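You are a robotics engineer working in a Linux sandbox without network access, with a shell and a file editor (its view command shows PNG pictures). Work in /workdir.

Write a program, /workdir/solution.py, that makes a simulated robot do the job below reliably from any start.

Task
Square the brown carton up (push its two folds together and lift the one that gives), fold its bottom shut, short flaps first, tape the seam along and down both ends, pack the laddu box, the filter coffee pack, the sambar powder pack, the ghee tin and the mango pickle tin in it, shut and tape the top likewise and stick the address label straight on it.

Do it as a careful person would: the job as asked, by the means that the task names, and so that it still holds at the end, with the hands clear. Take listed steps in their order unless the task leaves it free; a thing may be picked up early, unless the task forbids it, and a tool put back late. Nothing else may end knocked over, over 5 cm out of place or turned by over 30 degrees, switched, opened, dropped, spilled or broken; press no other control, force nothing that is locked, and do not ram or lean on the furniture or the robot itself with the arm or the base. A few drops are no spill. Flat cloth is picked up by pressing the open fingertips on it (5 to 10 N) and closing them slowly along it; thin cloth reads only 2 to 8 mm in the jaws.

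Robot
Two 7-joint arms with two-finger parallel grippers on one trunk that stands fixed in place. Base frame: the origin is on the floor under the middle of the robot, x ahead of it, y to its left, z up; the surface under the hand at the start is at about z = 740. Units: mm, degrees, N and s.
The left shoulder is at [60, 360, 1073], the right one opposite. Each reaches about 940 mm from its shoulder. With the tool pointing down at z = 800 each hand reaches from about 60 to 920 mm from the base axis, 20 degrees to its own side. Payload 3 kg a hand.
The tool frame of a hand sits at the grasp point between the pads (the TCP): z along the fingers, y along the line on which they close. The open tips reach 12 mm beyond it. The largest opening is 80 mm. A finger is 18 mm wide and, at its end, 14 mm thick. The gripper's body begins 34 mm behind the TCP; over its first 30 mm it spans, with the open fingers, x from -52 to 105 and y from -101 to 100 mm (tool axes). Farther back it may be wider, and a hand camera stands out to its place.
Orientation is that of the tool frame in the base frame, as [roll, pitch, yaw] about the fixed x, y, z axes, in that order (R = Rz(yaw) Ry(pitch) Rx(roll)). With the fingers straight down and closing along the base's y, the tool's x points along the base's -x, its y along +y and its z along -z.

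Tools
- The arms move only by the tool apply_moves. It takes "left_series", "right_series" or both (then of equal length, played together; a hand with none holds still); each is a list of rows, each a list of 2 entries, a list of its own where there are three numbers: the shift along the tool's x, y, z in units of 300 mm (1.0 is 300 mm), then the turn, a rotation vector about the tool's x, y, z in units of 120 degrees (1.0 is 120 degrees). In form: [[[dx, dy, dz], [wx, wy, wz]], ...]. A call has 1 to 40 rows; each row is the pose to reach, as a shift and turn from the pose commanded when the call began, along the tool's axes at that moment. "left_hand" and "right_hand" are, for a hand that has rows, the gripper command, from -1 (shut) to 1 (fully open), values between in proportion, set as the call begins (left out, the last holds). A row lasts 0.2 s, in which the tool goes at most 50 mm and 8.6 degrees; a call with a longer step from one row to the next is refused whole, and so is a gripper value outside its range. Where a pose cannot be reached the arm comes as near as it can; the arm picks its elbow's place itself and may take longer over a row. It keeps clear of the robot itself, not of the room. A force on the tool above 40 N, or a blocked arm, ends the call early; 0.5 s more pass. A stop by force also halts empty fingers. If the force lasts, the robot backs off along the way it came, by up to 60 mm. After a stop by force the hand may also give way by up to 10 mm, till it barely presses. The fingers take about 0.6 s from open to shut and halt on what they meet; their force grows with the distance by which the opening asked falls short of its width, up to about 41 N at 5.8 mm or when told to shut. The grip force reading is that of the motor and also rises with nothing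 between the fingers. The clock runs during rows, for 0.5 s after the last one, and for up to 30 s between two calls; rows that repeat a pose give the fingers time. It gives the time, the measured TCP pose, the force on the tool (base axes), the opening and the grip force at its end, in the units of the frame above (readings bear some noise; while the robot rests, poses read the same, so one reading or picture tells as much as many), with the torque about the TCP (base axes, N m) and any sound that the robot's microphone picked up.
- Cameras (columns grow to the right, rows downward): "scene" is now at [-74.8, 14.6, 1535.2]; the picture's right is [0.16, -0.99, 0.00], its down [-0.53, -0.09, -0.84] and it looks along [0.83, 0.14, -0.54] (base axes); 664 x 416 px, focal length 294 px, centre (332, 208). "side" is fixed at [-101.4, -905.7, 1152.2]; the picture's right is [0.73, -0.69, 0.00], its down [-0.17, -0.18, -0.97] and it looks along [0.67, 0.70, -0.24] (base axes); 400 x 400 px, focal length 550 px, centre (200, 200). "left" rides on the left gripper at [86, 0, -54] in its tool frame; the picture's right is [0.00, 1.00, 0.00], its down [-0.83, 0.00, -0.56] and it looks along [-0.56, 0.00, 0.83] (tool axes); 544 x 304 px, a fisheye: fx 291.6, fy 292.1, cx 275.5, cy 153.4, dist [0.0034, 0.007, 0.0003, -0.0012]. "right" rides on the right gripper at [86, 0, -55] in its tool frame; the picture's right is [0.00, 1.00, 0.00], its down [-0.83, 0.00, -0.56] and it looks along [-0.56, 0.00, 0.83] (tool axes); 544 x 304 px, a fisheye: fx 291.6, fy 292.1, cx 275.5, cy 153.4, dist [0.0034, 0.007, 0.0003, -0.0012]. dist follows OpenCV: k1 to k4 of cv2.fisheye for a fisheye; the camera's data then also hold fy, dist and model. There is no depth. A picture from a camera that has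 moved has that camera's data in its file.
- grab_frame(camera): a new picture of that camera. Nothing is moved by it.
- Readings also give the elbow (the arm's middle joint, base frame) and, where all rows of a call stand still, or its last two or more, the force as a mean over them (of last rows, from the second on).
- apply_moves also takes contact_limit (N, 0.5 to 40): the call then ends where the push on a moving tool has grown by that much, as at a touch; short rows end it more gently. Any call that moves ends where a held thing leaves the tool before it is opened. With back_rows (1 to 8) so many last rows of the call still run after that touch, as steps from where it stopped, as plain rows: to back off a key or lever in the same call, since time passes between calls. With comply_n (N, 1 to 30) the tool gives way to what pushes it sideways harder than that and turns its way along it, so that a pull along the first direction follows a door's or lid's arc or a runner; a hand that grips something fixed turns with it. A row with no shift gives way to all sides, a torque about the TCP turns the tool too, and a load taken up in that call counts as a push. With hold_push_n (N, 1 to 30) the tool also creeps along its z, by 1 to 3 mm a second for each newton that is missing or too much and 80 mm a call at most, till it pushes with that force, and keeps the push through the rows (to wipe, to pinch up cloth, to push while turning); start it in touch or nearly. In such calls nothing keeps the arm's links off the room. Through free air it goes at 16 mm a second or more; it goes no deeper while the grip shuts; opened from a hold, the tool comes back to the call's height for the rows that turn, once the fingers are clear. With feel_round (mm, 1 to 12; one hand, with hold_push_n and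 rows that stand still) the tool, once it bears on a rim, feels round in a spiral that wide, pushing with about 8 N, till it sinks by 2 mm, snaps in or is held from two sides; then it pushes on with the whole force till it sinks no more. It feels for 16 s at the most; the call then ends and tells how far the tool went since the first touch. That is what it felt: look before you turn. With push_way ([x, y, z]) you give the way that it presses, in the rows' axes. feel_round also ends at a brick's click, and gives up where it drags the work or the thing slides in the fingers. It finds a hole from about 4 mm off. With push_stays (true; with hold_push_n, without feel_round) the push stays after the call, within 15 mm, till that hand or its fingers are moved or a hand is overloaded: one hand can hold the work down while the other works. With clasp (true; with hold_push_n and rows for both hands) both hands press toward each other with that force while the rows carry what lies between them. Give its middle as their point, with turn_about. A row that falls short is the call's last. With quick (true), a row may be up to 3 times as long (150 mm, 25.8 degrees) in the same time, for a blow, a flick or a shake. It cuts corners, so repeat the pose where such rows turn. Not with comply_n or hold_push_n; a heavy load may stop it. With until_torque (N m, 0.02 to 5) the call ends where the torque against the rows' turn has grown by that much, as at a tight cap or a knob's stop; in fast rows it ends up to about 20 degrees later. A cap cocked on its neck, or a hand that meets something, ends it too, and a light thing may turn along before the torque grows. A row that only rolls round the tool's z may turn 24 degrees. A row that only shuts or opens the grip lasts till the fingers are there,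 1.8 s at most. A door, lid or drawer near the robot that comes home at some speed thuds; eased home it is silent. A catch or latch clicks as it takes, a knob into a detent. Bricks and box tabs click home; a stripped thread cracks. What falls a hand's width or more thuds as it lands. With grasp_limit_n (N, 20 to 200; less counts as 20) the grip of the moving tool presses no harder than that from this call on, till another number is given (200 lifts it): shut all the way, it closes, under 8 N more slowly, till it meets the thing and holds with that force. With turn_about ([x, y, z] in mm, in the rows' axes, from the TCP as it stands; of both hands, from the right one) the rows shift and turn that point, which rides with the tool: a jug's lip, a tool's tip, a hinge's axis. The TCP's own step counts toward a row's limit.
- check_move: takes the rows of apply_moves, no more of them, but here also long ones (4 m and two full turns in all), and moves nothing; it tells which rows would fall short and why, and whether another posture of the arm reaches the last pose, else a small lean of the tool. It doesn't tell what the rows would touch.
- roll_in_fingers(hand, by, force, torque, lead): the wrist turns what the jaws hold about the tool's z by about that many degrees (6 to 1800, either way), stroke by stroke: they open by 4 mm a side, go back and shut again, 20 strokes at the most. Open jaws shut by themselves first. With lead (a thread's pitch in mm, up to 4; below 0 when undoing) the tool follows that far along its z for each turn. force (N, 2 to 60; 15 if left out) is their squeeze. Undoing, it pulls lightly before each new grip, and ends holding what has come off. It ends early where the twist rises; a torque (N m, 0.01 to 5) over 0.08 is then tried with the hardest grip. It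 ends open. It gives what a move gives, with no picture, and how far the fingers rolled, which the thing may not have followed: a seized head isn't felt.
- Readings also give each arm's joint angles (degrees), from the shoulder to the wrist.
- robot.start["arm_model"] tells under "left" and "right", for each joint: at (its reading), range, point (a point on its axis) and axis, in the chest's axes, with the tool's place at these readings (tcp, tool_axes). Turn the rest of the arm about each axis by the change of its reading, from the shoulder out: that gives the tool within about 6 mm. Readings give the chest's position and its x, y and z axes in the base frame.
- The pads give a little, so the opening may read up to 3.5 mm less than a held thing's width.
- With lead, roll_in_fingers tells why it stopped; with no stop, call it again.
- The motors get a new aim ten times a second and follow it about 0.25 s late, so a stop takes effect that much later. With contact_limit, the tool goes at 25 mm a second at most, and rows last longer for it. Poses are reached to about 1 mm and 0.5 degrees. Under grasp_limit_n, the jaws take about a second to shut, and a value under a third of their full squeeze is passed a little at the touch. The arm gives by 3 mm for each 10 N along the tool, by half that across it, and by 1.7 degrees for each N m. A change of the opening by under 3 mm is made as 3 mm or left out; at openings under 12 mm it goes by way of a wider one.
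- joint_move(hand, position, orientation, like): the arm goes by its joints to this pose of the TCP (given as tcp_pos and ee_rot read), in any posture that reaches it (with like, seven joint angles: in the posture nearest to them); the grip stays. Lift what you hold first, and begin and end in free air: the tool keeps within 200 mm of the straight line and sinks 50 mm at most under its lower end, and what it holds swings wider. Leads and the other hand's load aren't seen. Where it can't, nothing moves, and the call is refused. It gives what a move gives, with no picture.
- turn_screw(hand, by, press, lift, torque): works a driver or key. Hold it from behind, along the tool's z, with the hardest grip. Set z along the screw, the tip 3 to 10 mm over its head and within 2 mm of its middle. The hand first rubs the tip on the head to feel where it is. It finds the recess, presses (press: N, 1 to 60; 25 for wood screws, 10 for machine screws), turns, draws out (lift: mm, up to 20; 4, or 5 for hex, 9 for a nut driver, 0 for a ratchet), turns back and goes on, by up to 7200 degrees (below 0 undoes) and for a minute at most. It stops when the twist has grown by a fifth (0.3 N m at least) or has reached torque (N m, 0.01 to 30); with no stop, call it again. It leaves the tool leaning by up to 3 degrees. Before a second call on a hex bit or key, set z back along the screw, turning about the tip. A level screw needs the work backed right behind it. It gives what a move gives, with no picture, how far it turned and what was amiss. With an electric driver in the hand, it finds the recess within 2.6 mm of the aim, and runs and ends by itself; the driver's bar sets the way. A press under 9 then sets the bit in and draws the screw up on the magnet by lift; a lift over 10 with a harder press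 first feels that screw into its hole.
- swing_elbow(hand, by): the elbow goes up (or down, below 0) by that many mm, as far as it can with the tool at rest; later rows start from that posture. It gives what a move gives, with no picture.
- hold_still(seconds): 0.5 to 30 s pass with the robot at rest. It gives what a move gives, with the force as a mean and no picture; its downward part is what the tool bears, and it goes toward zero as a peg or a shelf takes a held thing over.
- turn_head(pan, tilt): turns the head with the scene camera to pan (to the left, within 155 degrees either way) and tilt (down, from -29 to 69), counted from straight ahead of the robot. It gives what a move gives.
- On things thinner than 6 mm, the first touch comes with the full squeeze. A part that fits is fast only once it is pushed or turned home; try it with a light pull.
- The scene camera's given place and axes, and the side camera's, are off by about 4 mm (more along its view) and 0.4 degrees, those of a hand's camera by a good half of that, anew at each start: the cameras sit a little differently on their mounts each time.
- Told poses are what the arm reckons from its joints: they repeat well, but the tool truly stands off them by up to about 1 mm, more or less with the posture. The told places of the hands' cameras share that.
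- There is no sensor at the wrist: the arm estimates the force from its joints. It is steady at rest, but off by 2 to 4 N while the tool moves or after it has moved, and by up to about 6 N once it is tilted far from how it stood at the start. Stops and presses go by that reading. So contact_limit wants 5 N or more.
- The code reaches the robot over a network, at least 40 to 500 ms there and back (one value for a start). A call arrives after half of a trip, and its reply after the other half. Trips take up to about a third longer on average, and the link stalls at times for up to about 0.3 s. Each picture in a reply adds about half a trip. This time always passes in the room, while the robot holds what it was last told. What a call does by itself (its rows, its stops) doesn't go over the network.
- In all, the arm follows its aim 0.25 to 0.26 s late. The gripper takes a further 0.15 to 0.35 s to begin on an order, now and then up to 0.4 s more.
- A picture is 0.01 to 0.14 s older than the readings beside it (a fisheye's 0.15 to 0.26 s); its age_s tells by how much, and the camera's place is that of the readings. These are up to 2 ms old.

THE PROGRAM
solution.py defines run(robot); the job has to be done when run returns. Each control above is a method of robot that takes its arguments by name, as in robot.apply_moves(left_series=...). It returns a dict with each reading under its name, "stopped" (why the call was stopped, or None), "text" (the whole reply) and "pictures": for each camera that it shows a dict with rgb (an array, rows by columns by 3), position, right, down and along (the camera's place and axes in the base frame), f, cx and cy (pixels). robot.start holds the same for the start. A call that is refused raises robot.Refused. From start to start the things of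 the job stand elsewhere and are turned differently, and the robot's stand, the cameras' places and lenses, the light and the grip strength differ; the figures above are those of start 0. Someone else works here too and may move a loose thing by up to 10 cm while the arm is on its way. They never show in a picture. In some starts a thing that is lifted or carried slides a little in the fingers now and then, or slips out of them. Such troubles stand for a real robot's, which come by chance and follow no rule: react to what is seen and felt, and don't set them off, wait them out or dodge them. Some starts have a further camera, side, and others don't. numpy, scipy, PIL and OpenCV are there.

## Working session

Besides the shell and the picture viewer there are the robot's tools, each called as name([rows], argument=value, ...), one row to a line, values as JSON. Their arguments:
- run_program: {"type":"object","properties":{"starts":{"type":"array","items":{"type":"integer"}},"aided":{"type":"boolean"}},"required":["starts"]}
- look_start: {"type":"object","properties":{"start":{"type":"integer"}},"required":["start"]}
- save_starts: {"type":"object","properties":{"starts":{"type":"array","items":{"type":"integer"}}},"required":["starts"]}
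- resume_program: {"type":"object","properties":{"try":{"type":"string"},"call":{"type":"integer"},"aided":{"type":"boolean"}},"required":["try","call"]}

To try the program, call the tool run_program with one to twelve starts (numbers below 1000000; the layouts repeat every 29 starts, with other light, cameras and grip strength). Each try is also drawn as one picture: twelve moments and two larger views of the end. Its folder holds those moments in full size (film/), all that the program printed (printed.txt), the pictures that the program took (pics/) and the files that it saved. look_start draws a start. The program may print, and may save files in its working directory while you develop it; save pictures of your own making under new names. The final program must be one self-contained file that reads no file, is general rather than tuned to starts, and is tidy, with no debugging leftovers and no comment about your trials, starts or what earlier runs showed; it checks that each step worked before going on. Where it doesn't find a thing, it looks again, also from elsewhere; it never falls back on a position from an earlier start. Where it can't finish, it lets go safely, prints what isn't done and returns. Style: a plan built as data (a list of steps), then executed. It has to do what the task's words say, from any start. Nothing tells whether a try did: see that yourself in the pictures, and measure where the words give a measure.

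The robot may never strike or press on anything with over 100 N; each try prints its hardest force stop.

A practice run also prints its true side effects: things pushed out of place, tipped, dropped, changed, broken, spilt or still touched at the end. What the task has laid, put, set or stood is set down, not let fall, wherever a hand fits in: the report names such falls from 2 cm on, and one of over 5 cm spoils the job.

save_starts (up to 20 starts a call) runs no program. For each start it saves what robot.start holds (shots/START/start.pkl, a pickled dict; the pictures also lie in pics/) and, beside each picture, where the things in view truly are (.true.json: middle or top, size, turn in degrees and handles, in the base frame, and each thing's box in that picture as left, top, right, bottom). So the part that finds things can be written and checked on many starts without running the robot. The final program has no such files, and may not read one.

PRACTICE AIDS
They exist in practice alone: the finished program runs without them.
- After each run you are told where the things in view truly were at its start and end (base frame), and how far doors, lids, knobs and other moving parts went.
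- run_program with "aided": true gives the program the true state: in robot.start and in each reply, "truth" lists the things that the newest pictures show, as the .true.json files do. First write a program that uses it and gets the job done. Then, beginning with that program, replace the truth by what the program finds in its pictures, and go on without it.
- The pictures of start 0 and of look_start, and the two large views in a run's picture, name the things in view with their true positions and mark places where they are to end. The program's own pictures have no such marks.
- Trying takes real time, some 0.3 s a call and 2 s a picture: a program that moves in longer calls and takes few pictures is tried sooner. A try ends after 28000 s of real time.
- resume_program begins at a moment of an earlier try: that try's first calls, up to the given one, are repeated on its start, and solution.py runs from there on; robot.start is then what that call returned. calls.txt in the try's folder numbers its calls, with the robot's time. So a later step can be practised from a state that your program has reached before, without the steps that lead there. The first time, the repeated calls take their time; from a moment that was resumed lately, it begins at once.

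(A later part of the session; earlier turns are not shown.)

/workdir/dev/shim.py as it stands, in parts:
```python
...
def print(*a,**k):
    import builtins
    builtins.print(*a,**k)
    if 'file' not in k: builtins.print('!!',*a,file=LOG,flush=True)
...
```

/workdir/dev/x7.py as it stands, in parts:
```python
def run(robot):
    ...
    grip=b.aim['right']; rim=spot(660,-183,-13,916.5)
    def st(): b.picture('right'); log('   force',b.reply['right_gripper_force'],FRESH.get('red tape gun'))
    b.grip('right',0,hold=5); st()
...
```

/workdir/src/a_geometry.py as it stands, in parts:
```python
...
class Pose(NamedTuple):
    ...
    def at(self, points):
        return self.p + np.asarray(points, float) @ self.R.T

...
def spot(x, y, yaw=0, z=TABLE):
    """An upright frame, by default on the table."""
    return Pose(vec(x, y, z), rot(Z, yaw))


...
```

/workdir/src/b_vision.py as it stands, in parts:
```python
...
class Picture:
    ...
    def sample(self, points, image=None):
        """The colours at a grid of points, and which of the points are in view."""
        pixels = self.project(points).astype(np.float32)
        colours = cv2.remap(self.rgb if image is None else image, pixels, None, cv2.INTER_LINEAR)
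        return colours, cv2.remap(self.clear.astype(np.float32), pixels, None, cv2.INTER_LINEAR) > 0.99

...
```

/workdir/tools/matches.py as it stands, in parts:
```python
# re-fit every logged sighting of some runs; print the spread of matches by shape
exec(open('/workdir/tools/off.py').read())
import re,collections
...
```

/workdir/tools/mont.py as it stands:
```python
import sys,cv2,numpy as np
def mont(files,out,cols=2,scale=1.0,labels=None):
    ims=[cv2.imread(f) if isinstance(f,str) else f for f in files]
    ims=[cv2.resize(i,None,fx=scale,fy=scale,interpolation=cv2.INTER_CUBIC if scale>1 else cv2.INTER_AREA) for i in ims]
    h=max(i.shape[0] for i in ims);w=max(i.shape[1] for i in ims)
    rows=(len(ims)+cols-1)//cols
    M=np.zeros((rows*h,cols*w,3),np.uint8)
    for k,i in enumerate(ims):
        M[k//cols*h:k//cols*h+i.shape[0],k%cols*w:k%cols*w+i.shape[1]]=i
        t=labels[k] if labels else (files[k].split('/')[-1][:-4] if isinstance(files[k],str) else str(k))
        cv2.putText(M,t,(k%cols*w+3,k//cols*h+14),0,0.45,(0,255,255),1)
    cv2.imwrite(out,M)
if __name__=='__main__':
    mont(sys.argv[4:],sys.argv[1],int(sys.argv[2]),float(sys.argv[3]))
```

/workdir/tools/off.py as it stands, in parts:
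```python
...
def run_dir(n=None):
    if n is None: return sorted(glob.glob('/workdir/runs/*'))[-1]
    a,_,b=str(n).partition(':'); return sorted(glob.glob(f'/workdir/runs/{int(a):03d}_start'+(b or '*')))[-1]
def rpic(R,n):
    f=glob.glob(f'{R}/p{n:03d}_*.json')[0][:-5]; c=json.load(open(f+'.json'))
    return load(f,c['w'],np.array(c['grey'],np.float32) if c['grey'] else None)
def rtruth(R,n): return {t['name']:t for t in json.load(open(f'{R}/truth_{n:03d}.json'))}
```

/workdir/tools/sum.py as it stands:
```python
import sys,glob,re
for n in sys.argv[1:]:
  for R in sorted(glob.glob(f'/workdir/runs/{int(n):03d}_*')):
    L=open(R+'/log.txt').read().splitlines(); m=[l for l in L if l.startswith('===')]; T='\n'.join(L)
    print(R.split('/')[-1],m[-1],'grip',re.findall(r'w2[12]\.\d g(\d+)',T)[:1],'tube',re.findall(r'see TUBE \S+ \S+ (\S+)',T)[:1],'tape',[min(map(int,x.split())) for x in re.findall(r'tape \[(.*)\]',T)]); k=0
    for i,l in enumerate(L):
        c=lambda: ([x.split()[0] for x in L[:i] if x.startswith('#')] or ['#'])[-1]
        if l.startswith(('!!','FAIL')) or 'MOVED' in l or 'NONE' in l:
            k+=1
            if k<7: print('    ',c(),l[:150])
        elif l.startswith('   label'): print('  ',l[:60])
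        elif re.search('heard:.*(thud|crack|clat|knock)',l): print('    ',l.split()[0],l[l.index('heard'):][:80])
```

```bash
cd /workdir && python3 tools/sum.py 91; for s in 88 94; do echo; echo start $s; sed -n '/=== tape the bottom/,$p' runs/091_start$s/log.txt | cut -c1-230 | head -42; done
```

```text
091_start100 === fold the bottom shut @158 t=310 real=316 grip [] tube ['[-12]'] tape []
     #38 !! Trouble in 'clear the work area': the hand has landed on the laddu box
     #50    see laddu box [717,-8] 18.4  m0.99 s1.00 err[ 0.1 -1.3] 0.4 MOVED 76
     #180 !! Trouble in 'fold the bottom shut': the flap is not in the jaws
     #191    see UPTURNED_OPEN NONE [('[259,522]', 0.0, np.float64(0.0)), ('[615,-149]', 0.38, np.float64(1.0))]
     #191 !! Trouble in 'fold the bottom shut': the carton is not to be seen at its place
     #199 FAIL fold the bottom shut
091_start87 === tape the top @406 t=834 real=976 grip ['28'] tube ['[-18]'] tape [28, 79, 100, 25, 1, 90, 24, 0, 88, 25, 0, 88]
     #174 heard: thud
     #174 !! Trouble in 'pack the laddu box': the arm stopped: stopped in row 9 (left hand): the held thing left the tool; the commanded pose is now the measure
     #211 !! Trouble in 'pack the filter coffee pack': the hand has landed on the filter coffee pack
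     #221    see filter coffee pack [641,189] -11.0  m0.94 s1.00 err[-0.3  0.3] 0.0 MOVED 54
     #250 heard: thud
     #250 !! Trouble in 'pack the sambar powder pack': the arm stopped: stopped in row 12 (left hand): the held thing left the tool; the commanded pose is now t
     #267    see sambar powder pack NONE [('[495,511]', 0.61, np.float64(0.5)), ('[496,509]', 0.55, np.float64(0.51))]
     #267 !! Trouble in 'pack the sambar powder pack': the sambar powder pack is not to be seen at its place
091_start88 === tape the bottom @78 t=159 real=195 grip ['44'] tube ['[-18]'] tape []
     #108 heard: thud
     #108 !! Trouble in 'tape the bottom': the arm stopped: stopped in row 35 (right hand): the held thing left the tool; the commanded pose is now the measured
     #117    see TAPE_GUN NONE [('[637,-503]', 0.33, np.float64(1.0)), ('[637,-503]', 0.33, np.float64(1.0))]
     #117 !! Trouble in 'tape the bottom': the tape gun is not to be seen at its place
     #134 !! Trouble in 'tape the bottom': cannot find the tape gun
     #144    see TAPE_GUN NONE [('[630,-509]', 0.32, np.float64(0.99)), ('[631,-524]', 0.33, np.float64(0.99))]
     #144 !! Trouble in 'tape the bottom': the tape gun is not to be seen at its place
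091_start89 === end @379 t=876 real=1119 grip ['35'] tube ['[-21]'] tape [30, 79, 93, 26, 80, 88]
     #157 !! Trouble in 'pack the laddu box': the hand has landed on the laddu box
     #167    see laddu box [649,226] 12.3  m0.97 s0.91 err[ 2.8 -1.5] 0.3 MOVED 68
      label [-36.8   6.3   0. ] 89.7998541381034 0.97976136
      label [-36.2   6.4   0. ] 89.64830867862133 0.9616282
      label [-36.5   6.3   0. ] -89.88613116732364 0.9707361
091_start90 === end @372 t=874 real=1111 grip ['21'] tube ['[-20]'] tape [28, 72, 90, 25, 80, 79]
      label [-35.2  -0.1   0. ] -89.86214964244962 0.9679628
      label [-35.1  -0.4   0. ] -89.92576804778861 0.97420716
      label [-35.1  -0.4   0. ] -89.80329775389131 0.9701005
091_start91 === end @419 t=964 real=1198 grip ['33'] tube ['[-18]'] tape [35, 67, 83, 34, 73, 93]
      label [-32.8  -0.9   0. ] 89.65219213371216 0.9591749
      label [-33.7  -1.    0. ] 89.88505569413599 0.9579561
      label [-32.3  -0.8   0. ] 89.04670475700567 0.9577081
091_start92 === end @425 t=992 real=1229 grip ['43'] tube ['[-16]'] tape [29, 74, 104, 23, 82, 96]
     #232 !! Trouble in 'pack the sambar powder pack': the arm stopped: stopped in row 5 (left hand): the held thing left the tool; the commanded pose is now th
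      label [-30.2  -3.1   0. ] 89.77737913288084 0.9563726
      label [-30.5  -3.1   0. ] 89.74416971029754 0.9601476
      label [-30.2  -3.4   0. ] 89.89170487407841 0.9606744
091_start93 === end @364 t=885 real=1155 grip ['27'] tube ['[-14]'] tape [28, 72, 84, 25, 70, 79]
      label [-32.7   3.8   0. ] 89.95941084782595 0.9728495
      label [-32.5   3.5   0. ] -89.95795910224084 0.9680227
      label [-32.6   3.9   0. ] 89.93734133561594 0.96008337
091_start94 === tape the bottom @78 t=181 real=204 grip ['27'] tube ['[-10]'] tape []
     #108 heard: thud
     #108 !! Trouble in 'tape the bottom': the arm stopped: stopped in row 16 (right hand): the held thing left the tool; the commanded pose is now the measured
     #116    see TAPE_GUN NONE [('[1100,-453]', 0.0, np.float64(0.0)), ('[1100,-453]', 0.0, np.float64(0.0))]
     #116 !! Trouble in 'tape the bottom': the tape gun is not to be seen at its place
     #133 !! Trouble in 'tape the bottom': cannot find the tape gun
     #143    see TAPE_GUN NONE [('[548,-381]', 0.0, np.float64(0.0)), ('[548,-381]', 0.0, np.float64(0.0))]
     #143 !! Trouble in 'tape the bottom': the tape gun is not to be seen at its place
091_start95 === end @434 t=957 real=1231 grip ['32'] tube ['[-16]'] tape [31, 68, 97, 23, 78, 89]
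     #160 heard: thud
     #160 !! Trouble in 'pack the laddu box': the arm stopped: stopped in row 10 (left hand): the held thing left the tool; the commanded pose is now the measur
     #308 !! Trouble in 'tape the top': the arm stopped: stopped in row 4 (right hand): the held thing left the tool; the commanded pose is now the measured one
     #332 !! Trouble in 'tape the top': the arm stopped: stopped in row 10 (right hand): the held thing left the tool; the commanded pose is now the measured on
     #349    see TAPE_GUN [724,-632] 24.3  m0.87 s1.00  MOVED 96
      label [-33.1  -6.8   0. ] 89.45964369423382 0.9583756
      label [-33.2  -6.9   0. ] 89.36118052278442 0.9565795
      label [-32.8  -6.    0. ] 89.34712158497604 0.9416003

start 88
=== tape the bottom @78 t=159 real=195
#79 (lF[4,2,19]) R[621,-240,1119] | C[584,-185,866]-4 ftf=6 
   see UPTURNED_SHUT [658,-185] -4.5  m0.96 s0.74 err[-3.2  5.1] -0.5 
#81 (lF[4,2,19]) R[739,-508,973] | C[584,-185,866]-4 ftf=6 
   see TAPE_GUN [766,-525] -12.0  m0.92 s0.96  
#83 (lF[4,2,19]) R[755,-523,804] w50.2 | C[584,-185,866]-4  
#84 (lF[4,2,19]) R[754,-522,774] | C[584,-185,866]-4  
#85 (lF[3,2,19]) R[774,-527,770] | C[583,-185,866]-4  
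#86 (lF[3,2,19]) R[774,-527,770] w22.0 g44 | C[583,-185,866]-4  
   handle 0.64753264
#88 (lF[3,2,19]) R[774,-527,969] F[0,0,-4] | C[584,-185,866]-4  red[806,-516,968]-12 
#89 (lF[4,1,18]) R[680,-421,1080] F[-1,0,-4] | C[584,-185,866]-4  red[709,-414,1062]-8t50 
#90 (lF[3,2,19]) R[643,-373,1128] F[3,1,-4] | C[584,-185,866]-4  red[641,-392,1099]-101t90 
#91 (lF[4,1,19]) R[646,-342,1047] F[1,2,-4] | C[584,-185,866]-4  red[644,-362,1019]-103t89 
#92 (lF[4,1,19]) R[648,-322,1047] e[0,-4,0]/2 F[-1,-5,-3] | C[584,-185,866]-4  red[646,-344,1019]-97t90  heard: rip
#93 (lF[3,2,19]) R[648,-321,1066] e[1,-3,-1]/2 F[0,-4,-6] | C[584,-185,866]-4  red[646,-343,1039]-97t90  heard: rip
#94 (lF[4,1,19]) R[652,-263,1105] e[0,0,4]/1 F[-1,2,9] | C[583,-185,866]-4  red[650,-283,1076]-95t90  heard: rrrip
#95 L[662,-132,955] (rF[1,3,8]) | C[584,-185,866]-4  
#96 L[600,481,1150] (rF[0,3,8]) | C[585,-185,866]-4  
#97 R[670,-38,1076] F[-1,2,5] | C[587,-185,866]-4  red[667,-72,1066]-95t90  heard: rrrrrrip
#98 R[674,18,1073] F[-1,1,5] | C[588,-184,867]-4  red[671,-15,1064]-95t90  heard: rip
#99 R[681,105,988] | C[588,-186,866]-4  red[678,71,995]-95t90 
#100 L[663,-122,951] w0.0 g33 R[681,105,988] F[0,2,-4] w22.0 g44 | C[588,-186,866]-4  
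#101 L[664,-122,931] e[1,0,9]/0 F[-1,0,15] R[681,105,988] F[0,2,-4] | C[588,-186,866]-4  
#102 (lF[-1,0,15]) R[678,90,988] e[-1,3,0]/1 F[2,8,-5] | C[588,-186,866]-4  red[675,56,996]-95t90  heard: rip
#103 (lF[-1,0,16]) R[678,90,968] e[-1,3,0]/1 F[-1,8,-2] | C[588,-186,866]-4  red[676,56,975]-95t90  heard: rip
#104 (lF[-1,0,16]) R[681,106,950] | C[588,-186,866]-4  red[679,72,958]-95t90  heard: rip
#105 L[560,400,1230] | C[587,-185,866]-4  
#106 R[675,26,1046] F[0,2,-4] | C[587,-185,866]-4  red[673,6,1017]-97t90  heard: snap
#107 R[642,-392,1136] | C[587,-185,866]-4  red[640,-412,1107]-98t90 
#108 R[766,-525,965] e[0,0,171]/0 q[112,-60,-106,94,-71,58,34] | C[587,-185,866]-4  red[695,-537,768]73t175 stopped in row 35 (right hand): the held thing left the tool; the commanded pose is now th heard: thud
!! Trouble in 'tape the bottom': the arm stopped: stopped in row 35 (right hand): the held thing left the tool; the commanded pose is now the measured one
#111 R[766,-525,965] w0.0 g34 | C[587,-185,866]-4  red[694,-537,768]73t174 
#112 L[560,400,1230] | C[587,-185,866]-4  red[694,-537,767]73t175 
#113 R[766,-525,965] w14.0 | C[587,-185,866]-4  red[695,-538,767]73t176 
#114 R[766,-525,1050] | C[587,-185,866]-4  
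#115 Jr [3,-4,-1,111,0,73,2] 
#116 Jl [18,5,5,101,0,74,23] 
#117 R[740,-509,972] | C[587,-185,866]-4  red[690,-538,767]72t176 
   see TAPE_GUN NONE [('[637,-503]', 0.33, np.float64(1.0)), ('[637,-503]', 0.33, np.float64(1.0))]
!! Trouble in 'tape the bottom': the tape gun is not to be seen at its place
#121 L[600,130,1150] | C[587,-185,866]-4  

start 94
=== tape the bottom @78 t=181 real=204
#79 (lF[4,3,16]) R[621,-243,1119] | C[580,-167,866]-2 lw=87 
   see UPTURNED_SHUT [660,-172] -4.7  m0.97 s0.68 err[ 3.1 -1.9] -2.7 
#81 (lF[2,2,18]) R[773,-433,972] | C[580,-167,866]-2 lw=87 
   see TAPE_GUN [800,-441] 4.6  m0.91 s0.96  
#83 (lF[2,2,18]) R[789,-442,804] w50.3 | C[580,-167,866]-2 lw=87 
#84 (lF[3,1,17]) R[789,-442,775] | C[580,-167,866]-2 lw=87 
#85 (lF[2,2,18]) R[809,-441,770] | C[580,-167,866]-2 lw=87 red[837,-421,769]4 
#86 (lF[2,2,18]) R[809,-440,769] w21.9 g27 | C[580,-167,866]-2 lw=87 
   handle 0.6476248
#88 (lF[2,2,18]) R[809,-440,970] F[-2,0,-4] | C[580,-167,866]-2 lw=87 red[836,-421,970]5 
#89 (lF[1,1,17]) R[680,-420,1081] F[-1,0,-5] | C[580,-167,866]-2 lw=87 red[709,-413,1064]-8t50 
#90 (lF[2,0,17]) R[645,-359,1128] F[-1,-2,-5] | C[580,-167,866]-2 lw=87 red[643,-379,1099]-96t90 
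#91 (lF[1,1,17]) R[647,-329,1047] F[0,-1,-6] | C[580,-167,866]-2 lw=87 red[645,-349,1019]-101t89 
#92 (lF[1,1,17]) R[649,-308,1047] F[-2,-6,-4] | C[580,-167,866]-2 lw=87 red[647,-329,1020]-99t89  heard: rip
#93 (lF[1,1,17]) R[649,-308,1066] F[-2,-5,-6] | C[580,-167,866]-2 lw=87 red[647,-329,1039]-100t89  heard: rip
#94 (lF[1,0,17]) R[653,-249,1105] e[0,0,4]/0 F[-1,-2,5] | C[580,-167,866]-2 lw=87 red[652,-269,1076]-96t90  heard: rrrip
#95 L[664,-120,956] | C[582,-167,866]-2 lw=87 
#96 L[600,481,1150] | C[583,-167,866]-2 lw=87 
#97 R[672,-24,1076] | C[584,-167,866]-2 lw=87 red[669,-58,1066]-95t90  heard: rrrrrrip
#98 R[676,32,1073] | C[584,-167,867]-2 lw=87 red[673,-2,1064]-95t90  heard: rrip
#99 R[684,118,988] F[-2,-2,-4] | C[584,-167,866]-2 ftf=2 lw=87 red[681,84,996]-95t90 
#100 L[665,-108,951] w0.0 g21 R[684,119,988] F[-3,-1,-5] w21.9 g27 | C[584,-167,866]-2 lw=87 
#101 L[666,-108,931] e[1,0,8]/0 F[1,2,11] R[684,119,988] F[-2,-1,-6] | C[585,-167,866]-2 lw=87 
#102 (lF[1,0,12]) R[681,104,989] e[-1,4,1]/1 F[-1,6,-5] | C[584,-168,866]-2 lw=87 red[679,70,997]-95t90  heard: rip
#103 (lF[1,0,12]) R[681,104,969] e[-1,3,1]/1 F[0,4,-4] | C[584,-169,866]-2 lw=87 red[678,70,976]-95t90  heard: rip
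#104 (lF[0,0,12]) R[684,119,951] F[-1,-1,-6] | C[584,-169,866]-2 lw=87 red[681,86,959]-95t90  heard: rip
#105 L[560,400,1230] | C[584,-168,866]-2 lw=87 
#106 R[677,40,1047] | C[580,-210,866]-5 lw=87 fil[639,128,758]22 red[683,37,888]85t90  heard: snap
#107 R[644,-377,1137] F[-1,-1,-5] | C[557,-543,866]-2 lw=87 red[648,-382,977]88t90 
#108 R[665,-402,1104] e[-135,40,310]/95 q[19,2,-10,126,-92,60,4] | C[539,-594,866]5 lw=87 red[634,-362,769]-19t180 stopped in row 16 (right hand): the held thing left the tool; the commanded pose is now th heard: thud
!! Trouble in 'tape the bottom': the arm stopped: stopped in row 16 (right hand): the held thing left the tool; the commanded pose is now the measured one
#111 R[665,-403,1103] w0.0 g21 | C[539,-594,866]5 lw=87 red[631,-360,767]-19t175 
#112 L[560,400,1230] | C[539,-594,866]5 lw=87 
#113 R[665,-403,1103] | C[539,-594,866]5 lw=87 
#114 Jr [3,-4,0,111,0,72,2] 
#115 Jl [18,4,5,101,0,74,23] 
#116 R[771,-433,973] | C[539,-594,866]5 lw=87 
   see TAPE_GUN NONE [('[1100,-453]', 0.0, np.float64(0.0)), ('[1100,-453]', 0.0, np.float64(0.0))]
!! Trouble in 'tape the bottom': the tape gun is not to be seen at its place
#120 L[600,130,1150] | C[539,-594,866]5 lw=87 
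#121 R[772,-433,972] w13.9 | C[539,-594,866]5 lw=87 
```

```bash
cd /workdir && sed -n '/=== pack the sambar/,/=== pack the ghee/p' runs/091_start87/log.txt | cut -c1-200 | sed 's/C\[[^|]*rtf=-5[0-9]//' | head -70; sed -n '/=== draw the carton/,/=== tape the top/p' runs/091_start87/log.txt | cut -c1-200 | head -32
```

```text
=== pack the sambar powder pack @238 t=518 real=618
#239 L[851,216,991] w80.0 |  
#240 L[863,214,886] |  
   see sambar powder pack [861,216] 23.0  m0.87 s1.00 err[-1.3  0.9] 0.0 
#242 L[861,217,792] w71.9 |  
#243 L[862,217,767] |  
#244 L[862,217,767] w49.1 g17 |  
   gripped [-0.6  0.6  0. ] 0.95 0.56
#246 L[850,218,990] |  sam[851,219,977]23 
#247 R[618,-249,1084] |  
   see UPRIGHT_SPREAD [657,-189] -14.9 [50,62,55,57] m0.81 s0.97 err[-0.6 -2.5] 1.1 
#249 R[600,-419,1149] |  
#250 L[723,-37,990] e[52,123,122]/13 q[22,41,17,75,-33,57,-134] |  sam[737,8,755]8 stopped in row 12 (left hand): the held thing left the tool; 
!! Trouble in 'pack the sambar powder pack': the arm stopped: stopped in row 12 (left hand): the held thing left the tool; the commanded pose is now the measured one
#253 L[723,-37,990] w0.8 g0 |  
#254 L[723,-37,990] w14.8 |  
#255 L[722,-37,1050] F[-4,-2,-3] |  
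#256 R[600,-420,1150] |  
#257 Jl [22,4,1,101,0,74,23] 
#258 Jr [-2,-4,4,111,0,72,2] 
#259 L[619,-59,1073] R[618,-318,1073] |  
   see UPRIGHT_SPREAD [655,-192] -14.4 [49,54,50,52] m0.81 s0.97 err[-1.1 -5.5] 1.6 
#262 R[600,-420,1150] |  
#263 L[630,170,1050] |  
#264 L[666,-152,990] w79.7 |  
#266 L[850,218,990] w79.7 |  
#267 L[862,217,887] |  
   see sambar powder pack NONE [('[495,511]', 0.61, np.float64(0.5)), ('[496,509]', 0.55, np.float64(0.51))]
!! Trouble in 'pack the sambar powder pack': the sambar powder pack is not to be seen at its place
#271 L[862,217,887] w79.7 |  
#272 L[861,216,1050] |  
#273 R[600,-420,1150] |  
#274 Jr [-2,-4,4,111,0,72,2] 
#275 Jl [19,5,4,101,0,74,23] 
#276 Jl [19,5,4,101,0,74,23] 
#277 Jr [-2,-4,4,111,0,72,2] 
#278 L[600,130,1150] w79.7 R[600,-340,1150] w80.0 |  
#281 L[630,170,1050] |  
#282 L[737,5,990] w79.7 |  
#283 L[737,4,888] | C[732,-209,792]-16 btf=-50 ftf=-51 ltf=-61 lw=88 
   see sambar powder pack [736,7] 7.0  m0.92 s1.00 err[-1.7 -1.2] -1.0 
#285 L[650,230,1080] F[-4,-2,-2] w79.7 |  
#287 L[736,8,990] w79.7 |  
#288 L[736,7,888] | C[731,-211,792]-16 btf=-50 ftf=-51 ltf=-63 lw=88 
   see sambar powder pack [736,7] 7.2  m0.92 s1.00 err[-0.9 -0.4] -0.8 
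#290 L[737,6,807] e[1,-1,15]/1 w72.5 q[20,53,10,82,-31,34,-124] | C[730,-210,792]-16 btf=-50 ftf=-51 ltf=-133 lw=88 stopped in row 3 (left hand): the force on the tool passed its limit at 40 N (the re
!! Trouble in 'pack the sambar powder pack': the arm stopped: stopped in row 3 (left hand): the force on the tool passed its limit at 40 N (the readings are from after the stop); the commanded pose is
#293 L[737,6,807] w79.3 | C[729,-214,792]-17 btf=-50 ftf=-51 ltf=-133 lw=88 lad[651,-237,765]-15 fil[673,-153,765]-15 
#294 L[737,6,1050] |  lad[645,-249,765]-16 fil[668,-165,765]-16 
#295 R[600,-340,1150] |  
#296 Jl [22,4,1,101,0,74,23] 
#297 Jr [-2,-4,4,111,0,72,2] 
#298 L[630,170,1051] |  
#299 L[737,8,990] w79.6 |  
#300 L[736,8,887] | C[724,-227,792]-17 btf=-50 ftf=-51 ltf=-74 lw=88 
   see sambar powder pack [736,7] 7.6  m0.92 s1.00 err[-1.3 -0.5] -0.4 
#302 L[650,230,1079] w79.6 |  
#304 L[736,8,991] w79.6 |  
#305 L[736,7,887] | C[724,-227,792]-17 btf=-50 ftf=-51 ltf=-74 lw=88 
   see sambar powder pack [735,6] 7.6  m0.93 s1.00 err[-2.  -1.4] -0.4 
#307 L[737,7,794] F[-2,1,4] w71.6 | C[724,-227,792]-17 btf=-50 ftf=-51 ltf=-125 lw=88 
#308 L[737,8,769] e[1,2,2]/1 F[-2,-1,5] | C[724,-227,792]-17 btf=-50 ftf=-51 ltf=-153 lw=88 
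#309 L[736,7,769] F[-2,0,4] w49.1 g16 | C[724,-228,792]-17 btf=-50 ftf=-51 ltf=-155 lw=88 
   gripped [0.4 2.2 0. ] 0.97 0.57
#311 L[735,7,990] |  lad[638,-264,765]-16 fil[662,-181,765]-16 sam[736,8,977]8t1 
#312 L[652,114,817] |  sam[653,115,804]-12t1 
#313 L[652,114,769] |  sam[653,114,755]-12 stopped in row 9 (left hand): the force on the tool changed by as much as was asked; the c
#314 L[653,114,769] w60.1 |  
#315 L[652,114,991] |  
#316 L[652,114,990] w80.0 |  
=== draw the carton to the left @368 t=735 real=853
#369 Jl [22,4,1,101,0,74,23] 
#370 Jr [-1,-4,3,111,0,72,2] 
#371 L[601,-95,1073] R[600,-353,1072] | C[717,-243,792]-18 btf=-50 ftf=-51 ltf=-90 lw=88 rtf=-52 
   see UPRIGHT_SPREAD [641,-228] -17.0 [49,38,45,88] m0.83 s0.97 err[-0.2 -8.9] 1.0 
#374 L[600,250,1150] R[666,-146,1050] w70.0 | C[717,-243,792]-18 btf=-50 ftf=-51 ltf=-90 lw=88 rtf=-52 
#375 R[665,-146,876] | C[717,-243,792]-18 btf=-50 ftf=-51 ltf=-90 lw=88 
#376 R[672,-36,836] | C[738,-137,792]-4 btf=-50 ftf=-51 ltf=-90 lw=88 lad[666,-177,765]-2 fil[669,-90,765]-2 sam[666,-99,798]-3 ghe[631,-177,802]-57 man[688,-181,802]-92 
#377 R[671,-50,967] | C[738,-137,792]-4 btf=-50 ftf=-51 ltf=-90 lw=88 
#378 R[600,-340,1150] w80.0 | C[738,-137,792]-4 btf=-50 ftf=-51 ltf=-90 rtf=-52 
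=== fold the top shut @378 t=758 real=872
#379 L[630,-5,1072] R[629,-264,1072] | C[738,-137,792]-4 btf=-50 ftf=-51 ltf=-90 lw=88 rtf=-52 
   see UPRIGHT_SPREAD [659,-136] -3.0 [54,56,50,90] m0.83 s0.95 err[-1.4 -4.8] 1.0 
#382 L[672,105,838] w79.6 R[647,-378,838] w80.0 | C[738,-137,792]-4 ltf=-90 lw=88 rtf=-52 
#383 L[623,-32,834] R[696,-239,835] F[-3,0,3] | C[746,-132,792]2 btf=-50 ftf=-51 ltf=-149 lw=88 rtf=86 lad[678,-178,765]3 fil[672,-92,765]3 sam[670,-101,798]3 ghe[643,-182,802]-52 man[700,-180,802]-87
#384 L[623,-31,819] R[697,-240,821] e[1,2,3]/1 F[-3,1,6] | C[746,-132,792]2 ltf=-156 lw=88 rtf=102 
#385 L[620,-81,908] R[696,-246,829] F[-2,0,6] | C[745,-137,792]2 btf=-50 ftf=-51 ltf=-91 lw=88 rtf=92 lad[678,-184,765]4 fil[672,-97,765]4 sam[670,-107,798]3 ghe[643,-188,802]-52 man[700,-186,802]-86 
#386 L[617,-134,855] | C[745,-137,792]2 btf=-50 lw=88 rtf=92 
#387 R[691,-335,919] | C[745,-137,792]2 btf=-50 lw=88 
#388 R[761,-296,863] w70.0 | C[745,-137,792]2 btf=-50 lw=88 
#389 R[741,-244,899] | C[745,-137,792]2 btf=-50 ftf=-24 lw=88 
#390 R[741,-246,898] w2.8 g28 | C[735,-139,792]-2 btf=-50 ftf=-10 lw=88 lad[665,-181,765]-1 fil[662,-94,765]-2 sam[658,-102,798]-3 ghe[626,-180,802]-58 man[684,-184,802]-91 
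#391 R[670,-242,864] | C[729,-137,795]-3t91 btf=-50 ftf=70 lw=88 lad[658,-178,766]-2t1 fil[657,-91,766]-4t1 sam[652,-100,799]-4t1 ghe[618,-177,803]-59t1 man[677,-182,804]-93t1 
#392 L[740,-44,911] | C[728,-136,795]-3t91 btf=-50 ftf=70 ltf=-91 lw=88 rtf=88 
#393 L[742,-44,873] F[-1,0,4] | C[728,-137,793]-4 ftf=71 ltf=-91 lw=88 rtf=88 fil[655,-91,765]-4 sam[652,-99,798]-4 
#394 R[669,-241,862] w9.2 | C[728,-137,792]-3 ftf=71 ltf=-91 lw=88 rtf=88 lad[656,-178,765]-2 ghe[617,-176,802]-59 man[676,-181,802]-93 
#395 R[667,-270,865] | C[728,-137,792]-3 ftf=71 ltf=-91 lw=88 rtf=88 
#396 L[742,-44,861] e[0,0,3]/0 F[-3,-1,6] R[707,-278,904] | C[728,-137,792]-3 ftf=85 ltf=-91 lw=88 
#397 R[542,-284,864] w70.6 | C[728,-137,792]-3 btf=-50 ftf=86 ltf=-91 lw=88 
#398 R[567,-235,899] | C[728,-137,792]-3 btf=-31 ftf=86 ltf=-91 lw=88 
#399 R[566,-236,899] F[-4,-2,0] w3.4 g28 | C[732,-135,792]-2 btf=-10 ftf=86 ltf=-91 lw=88 lad[662,-178,765]0 ghe[623,-178,802]-57 man[682,-181,802]-91 
#400 R[639,-240,864] F[-5,-2,-1] | C[738,-135,792]0t89 btf=70 ltf=-91 lw=88 lad[668,-180,766]2t1 fil[662,-93,766]0t1 sam[659,-102,799]-1t1 ghe[630,-181,804]-55t1 man[689,-182,803]-89t1 
```

```bash
cd /workdir && sed -n '/=== stand the carton/,$p' runs/091_start100/log.txt | cut -c1-200 | head -52
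```

```text
=== stand the carton bottom up @142 t=277 real=273
#143 L[589,-77,1120] R[588,-360,1120] | C[641,-217,742]-10 lw=85 
   see TUBE [644,-217] -10.0 [-13] m0.98 s1.00 err[2.6 0.6] 0.0 
#146 L[645,-86,866] F[6,0,-2] w26.3 R[597,-362,866] w42.2 | C[641,-217,742]-10 lw=85 
#147 L[646,-100,866] e[5,8,-1]/0 F[7,18,1] R[600,-347,867] e[-1,-10,0]/1 F[-1,-19,2] | C[642,-224,742]-11 lw=88 
#148 L[717,-62,947] e[3,8,-1]/0 F[6,14,-4] R[697,-312,948] e[0,-10,0]/1 F[-1,-15,0] | C[726,-184,822]-5 lw=88 
#149 L[717,-61,947] e[4,8,-1]/1 F[6,15,-5] R[697,-311,949] e[0,-10,1]/1 F[0,-15,3] | C[583,-179,928]-5  
#150 L[717,-60,895] e[4,9,-2]/1 F[6,15,-5] R[697,-310,897] e[0,-9,0]/1 F[0,-16,3] | C[583,-178,876]-5  
#151 L[717,-62,886] e[4,8,0]/1 F[7,15,1] R[697,-312,887] e[0,-10,2]/1 F[0,-16,4] | C[583,-179,867]-5  
#152 L[715,-45,887] F[5,-1,-3] R[695,-326,887] | C[581,-178,866]-4  
#153 L[720,32,1100] R[690,-405,1100] | C[581,-178,866]-4  
#154 Jl [17,4,6,101,0,74,23] 
#155 Jr [9,-4,-7,111,0,73,2] 
#156 L[620,-54,1181] R[620,-311,1181] | C[581,-178,866]-4  
   see UPTURNED_OPEN [659,-181] -4.2  m0.78 s1.00 err[1.1 2.5] -0.2 
=== fold the bottom shut @158 t=310 real=316
#159 L[621,-52,1181] R[620,-310,1181] | C[581,-178,866]-4  
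   see UPTURNED_OPEN [659,-181] -4.1  m0.78 s1.00 err[1.  2.3] -0.1 
#162 L[672,0,938] w79.9 R[646,-362,938] w79.9 | C[581,-178,866]-4  
#163 L[668,-65,910] e[1,1,3]/1 F[1,2,5] R[652,-299,911] e[1,-3,4]/0 F[2,-7,7] | C[583,-169,866]-4 lbf=84 rbf=79 
#164 L[668,-62,874] e[0,-2,5]/0 F[2,-5,6] R[651,-301,871] F[2,1,5] | C[583,-169,866]-4 lbf=128 rbf=147 
#165 L[669,-49,927] R[650,-313,927] | C[582,-170,866]-4 lbf=67 rbf=76 
#166 L[669,-47,1026] R[641,-434,1026] | C[582,-170,866]-4 lbf=67 rbf=76 
#167 L[617,-178,978] | C[582,-170,866]-4 lbf=67 rbf=76 
#168 L[617,-178,928] | C[584,-163,866]-4 lw=88 
#169 R[725,-340,975] w70.3 | C[585,-163,866]-4 lw=87 
#170 R[728,-290,976] | C[585,-163,866]-4 lw=87 
#171 R[728,-290,976] w3.0 g19 | C[584,-163,866]-5 lw=88 
#172 R[667,-286,938] F[2,1,4] | C[580,-162,866]-5 bbf=71 ftf=4 lw=88 
#173 L[743,-90,985] | C[579,-162,866]-5 bbf=71 lbf=88 lw=88 
#174 L[743,-90,948] e[0,0,4]/0 F[3,1,5] | C[579,-162,867]-5 bbf=72 lbf=88 lw=88 
#175 R[666,-286,937] w10.0 | C[579,-161,866]-5 bbf=72 lbf=88 lw=88 
#176 R[664,-316,939] | C[579,-161,866]-5 bbf=73 lbf=88 lw=88 
#177 L[744,-91,935] e[1,0,4]/0 F[4,0,6] R[704,-324,977] | C[581,-162,866]-5 bbf=86 lw=88 
#178 R[571,-329,975] w69.9 | C[581,-162,866]-5 bbf=88 lw=88 
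#179 R[575,-279,976] | C[581,-162,866]-5 bbf=88 lw=88 
#180 R[574,-280,976] w0.0 g24 | C[582,-161,866]-5 bbf=88 lw=87 
!! Trouble in 'fold the bottom shut': the flap is not in the jaws
#183 L[743,-90,934] F[4,-1,4] w79.9 | C[582,-161,866]-5 bbf=88 lw=87 
#184 L[746,-56,955] | C[581,-142,877]-4 bbf=66 lbf=87 lw=88 
#185 L[745,-56,1050] F[4,0,-2] | C[582,-143,866]0 bbf=51 lbf=85 lw=88 
#186 R[574,-280,976] w14.1 | C[582,-143,866]0 bbf=51 lbf=85 lw=88 
#187 R[571,-319,976] | C[582,-143,866]0 bbf=51 lbf=85 lw=88 
#188 R[572,-319,1050] | C[582,-143,866]0 bbf=51 lbf=85 lw=88 
#189 Jl [16,4,8,101,-1,74,24] 
#190 Jr [0,-4,2,111,0,73,2] 
#191 L[620,-52,1182] R[620,-310,1182] | C[582,-143,866]0 bbf=51 lbf=85 lw=88 
   see UPTURNED_OPEN NONE [('[259,522]', 0.0, np.float64(0.0)), ('[615,-149]', 0.38, np.float64(1.0))]
!! Trouble in 'fold the bottom shut': the carton is not to be seen at its place
#196 L[620,-52,1182] | C[582,-143,866]0 bbf=51 lbf=85 lw=88 
#197 R[620,-310,1181] | C[582,-143,866]0 bbf=51 lbf=85 lw=88 
#198 Jl [20,4,4,101,0,74,23] 
```

```bash
cd /workdir && ls runs/091_start88/p1[1-3]*.png runs/091_start94/p1[1-3]*.png | tr '\n' ' '; python3 tools/mont.py v/m.png 2 1.3 runs/091_start88/p082_right.png runs/091_start88/p118_right.png runs/091_start88/p128_right.png runs/091_start94/p127_right.png 2>&1 | tail -1
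```

```text
runs/091_start88/p110_side.png runs/091_start88/p118_right.png runs/091_start88/p119_scene.png runs/091_start88/p120_side.png runs/091_start88/p129_left.png runs/091_start88/p130_right.png runs/091_start88/p132_left.png runs/091_start88/p133_right.png runs/091_start88/p135_left.png runs/091_start88/p136_right.png runs/091_start88/p137_scene.png runs/091_start88/p138_scene.png runs/091_start88/p139_side.png runs/091_start94/p110_side.png runs/091_start94/p117_right.png runs/091_start94/p118_scene.png runs/091_start94/p119_side.png runs/091_start94/p128_left.png runs/091_start94/p129_right.png runs/091_start94/p131_left.png runs/091_start94/p132_right.png runs/091_start94/p134_left.png runs/091_start94/p135_right.png runs/091_start94/p136_scene.png runs/091_start94/p137_scene.png runs/091_start94/p138_side.png 
```

```bash
cd /workdir && python3 tools/mont.py v/m.png 2 1.3 runs/091_start88/p082_right.png runs/091_start88/p118_right.png runs/091_start88/p130_right.png runs/091_start94/p129_right.png 2>&1 | tail -1
```

```text
(no output)
```

View /workdir/v/m.png

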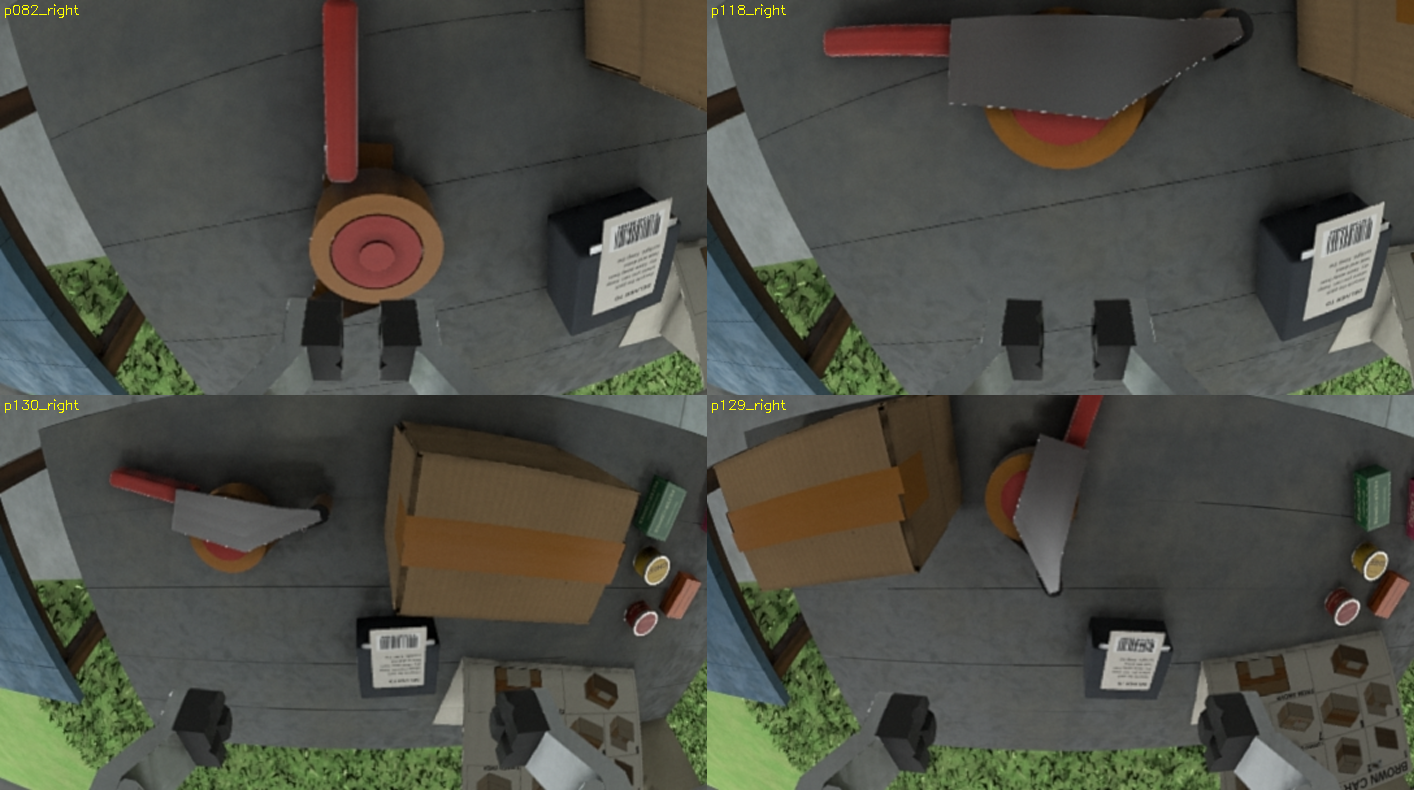

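```bash
cd /workdir && cat > /tmp/t.py <<'E'
exec(open('/workdir/tools/off.py').read())
ims=[]
for r,n in (('91:88',118),('91:94',129),('91:88',82)):
    R=run_dir(r); pic=rpic(R,n); T=rtruth(R,n); g=T.get('red tape gun'); print(g)
    if g is None: g=dict(centre=[795,-510,769],yaw=-12)
    for z in (60,41):
        F=spot(*g['centre'][:2],g['yaw'],740+z)
        xs,ys=np.meshgrid(np.arange(-170,180,0.5),np.arange(100,-100,-0.5))
        rgb,seen=pic.sample(F.at(np.dstack([xs,ys,0*xs])))
        im=np.clip(rgb[:,:,::-1]*90,0,255).astype(np.uint8).copy()
        for x in range(-150,180,50): cv2.line(im,((x+170)*2,0),((x+170)*2,400),(255,255,0),1); cv2.putText(im,str(x),((x+170)*2+2,12),0,.4,(0,255,255))
        for y in range(-50,100,50): cv2.line(im,(0,(100-y)*2),(700,(100-y)*2),(255,255,0),1); cv2.putText(im,str(y),(2,(100-y)*2-2),0,.4,(0,255,255))
        ims.append(im)
cv2.imwrite('/workdir/v/m.png',np.vstack([np.hstack(ims[i:i+2]) for i in (0,2)]))
E
python3 /tmp/t.py
```

```text
{'name': 'red tape gun', 'centre': [691.0, -538.0, 767.0], 'size': [307.0, 125.0, 58.0], 'yaw': 72.0, 'tilt': 176, 'foot_top_z': [728.0, 807.0], 'handles': [[646.0, -622.0, 761.0]]}
{'name': 'red tape gun', 'centre': [631.0, -360.0, 767.0], 'size': [307.0, 125.0, 58.0], 'yaw': -19.0, 'tilt': 175, 'foot_top_z': [724.0, 810.0], 'handles': [[549.0, -313.0, 759.0]]}
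None
```

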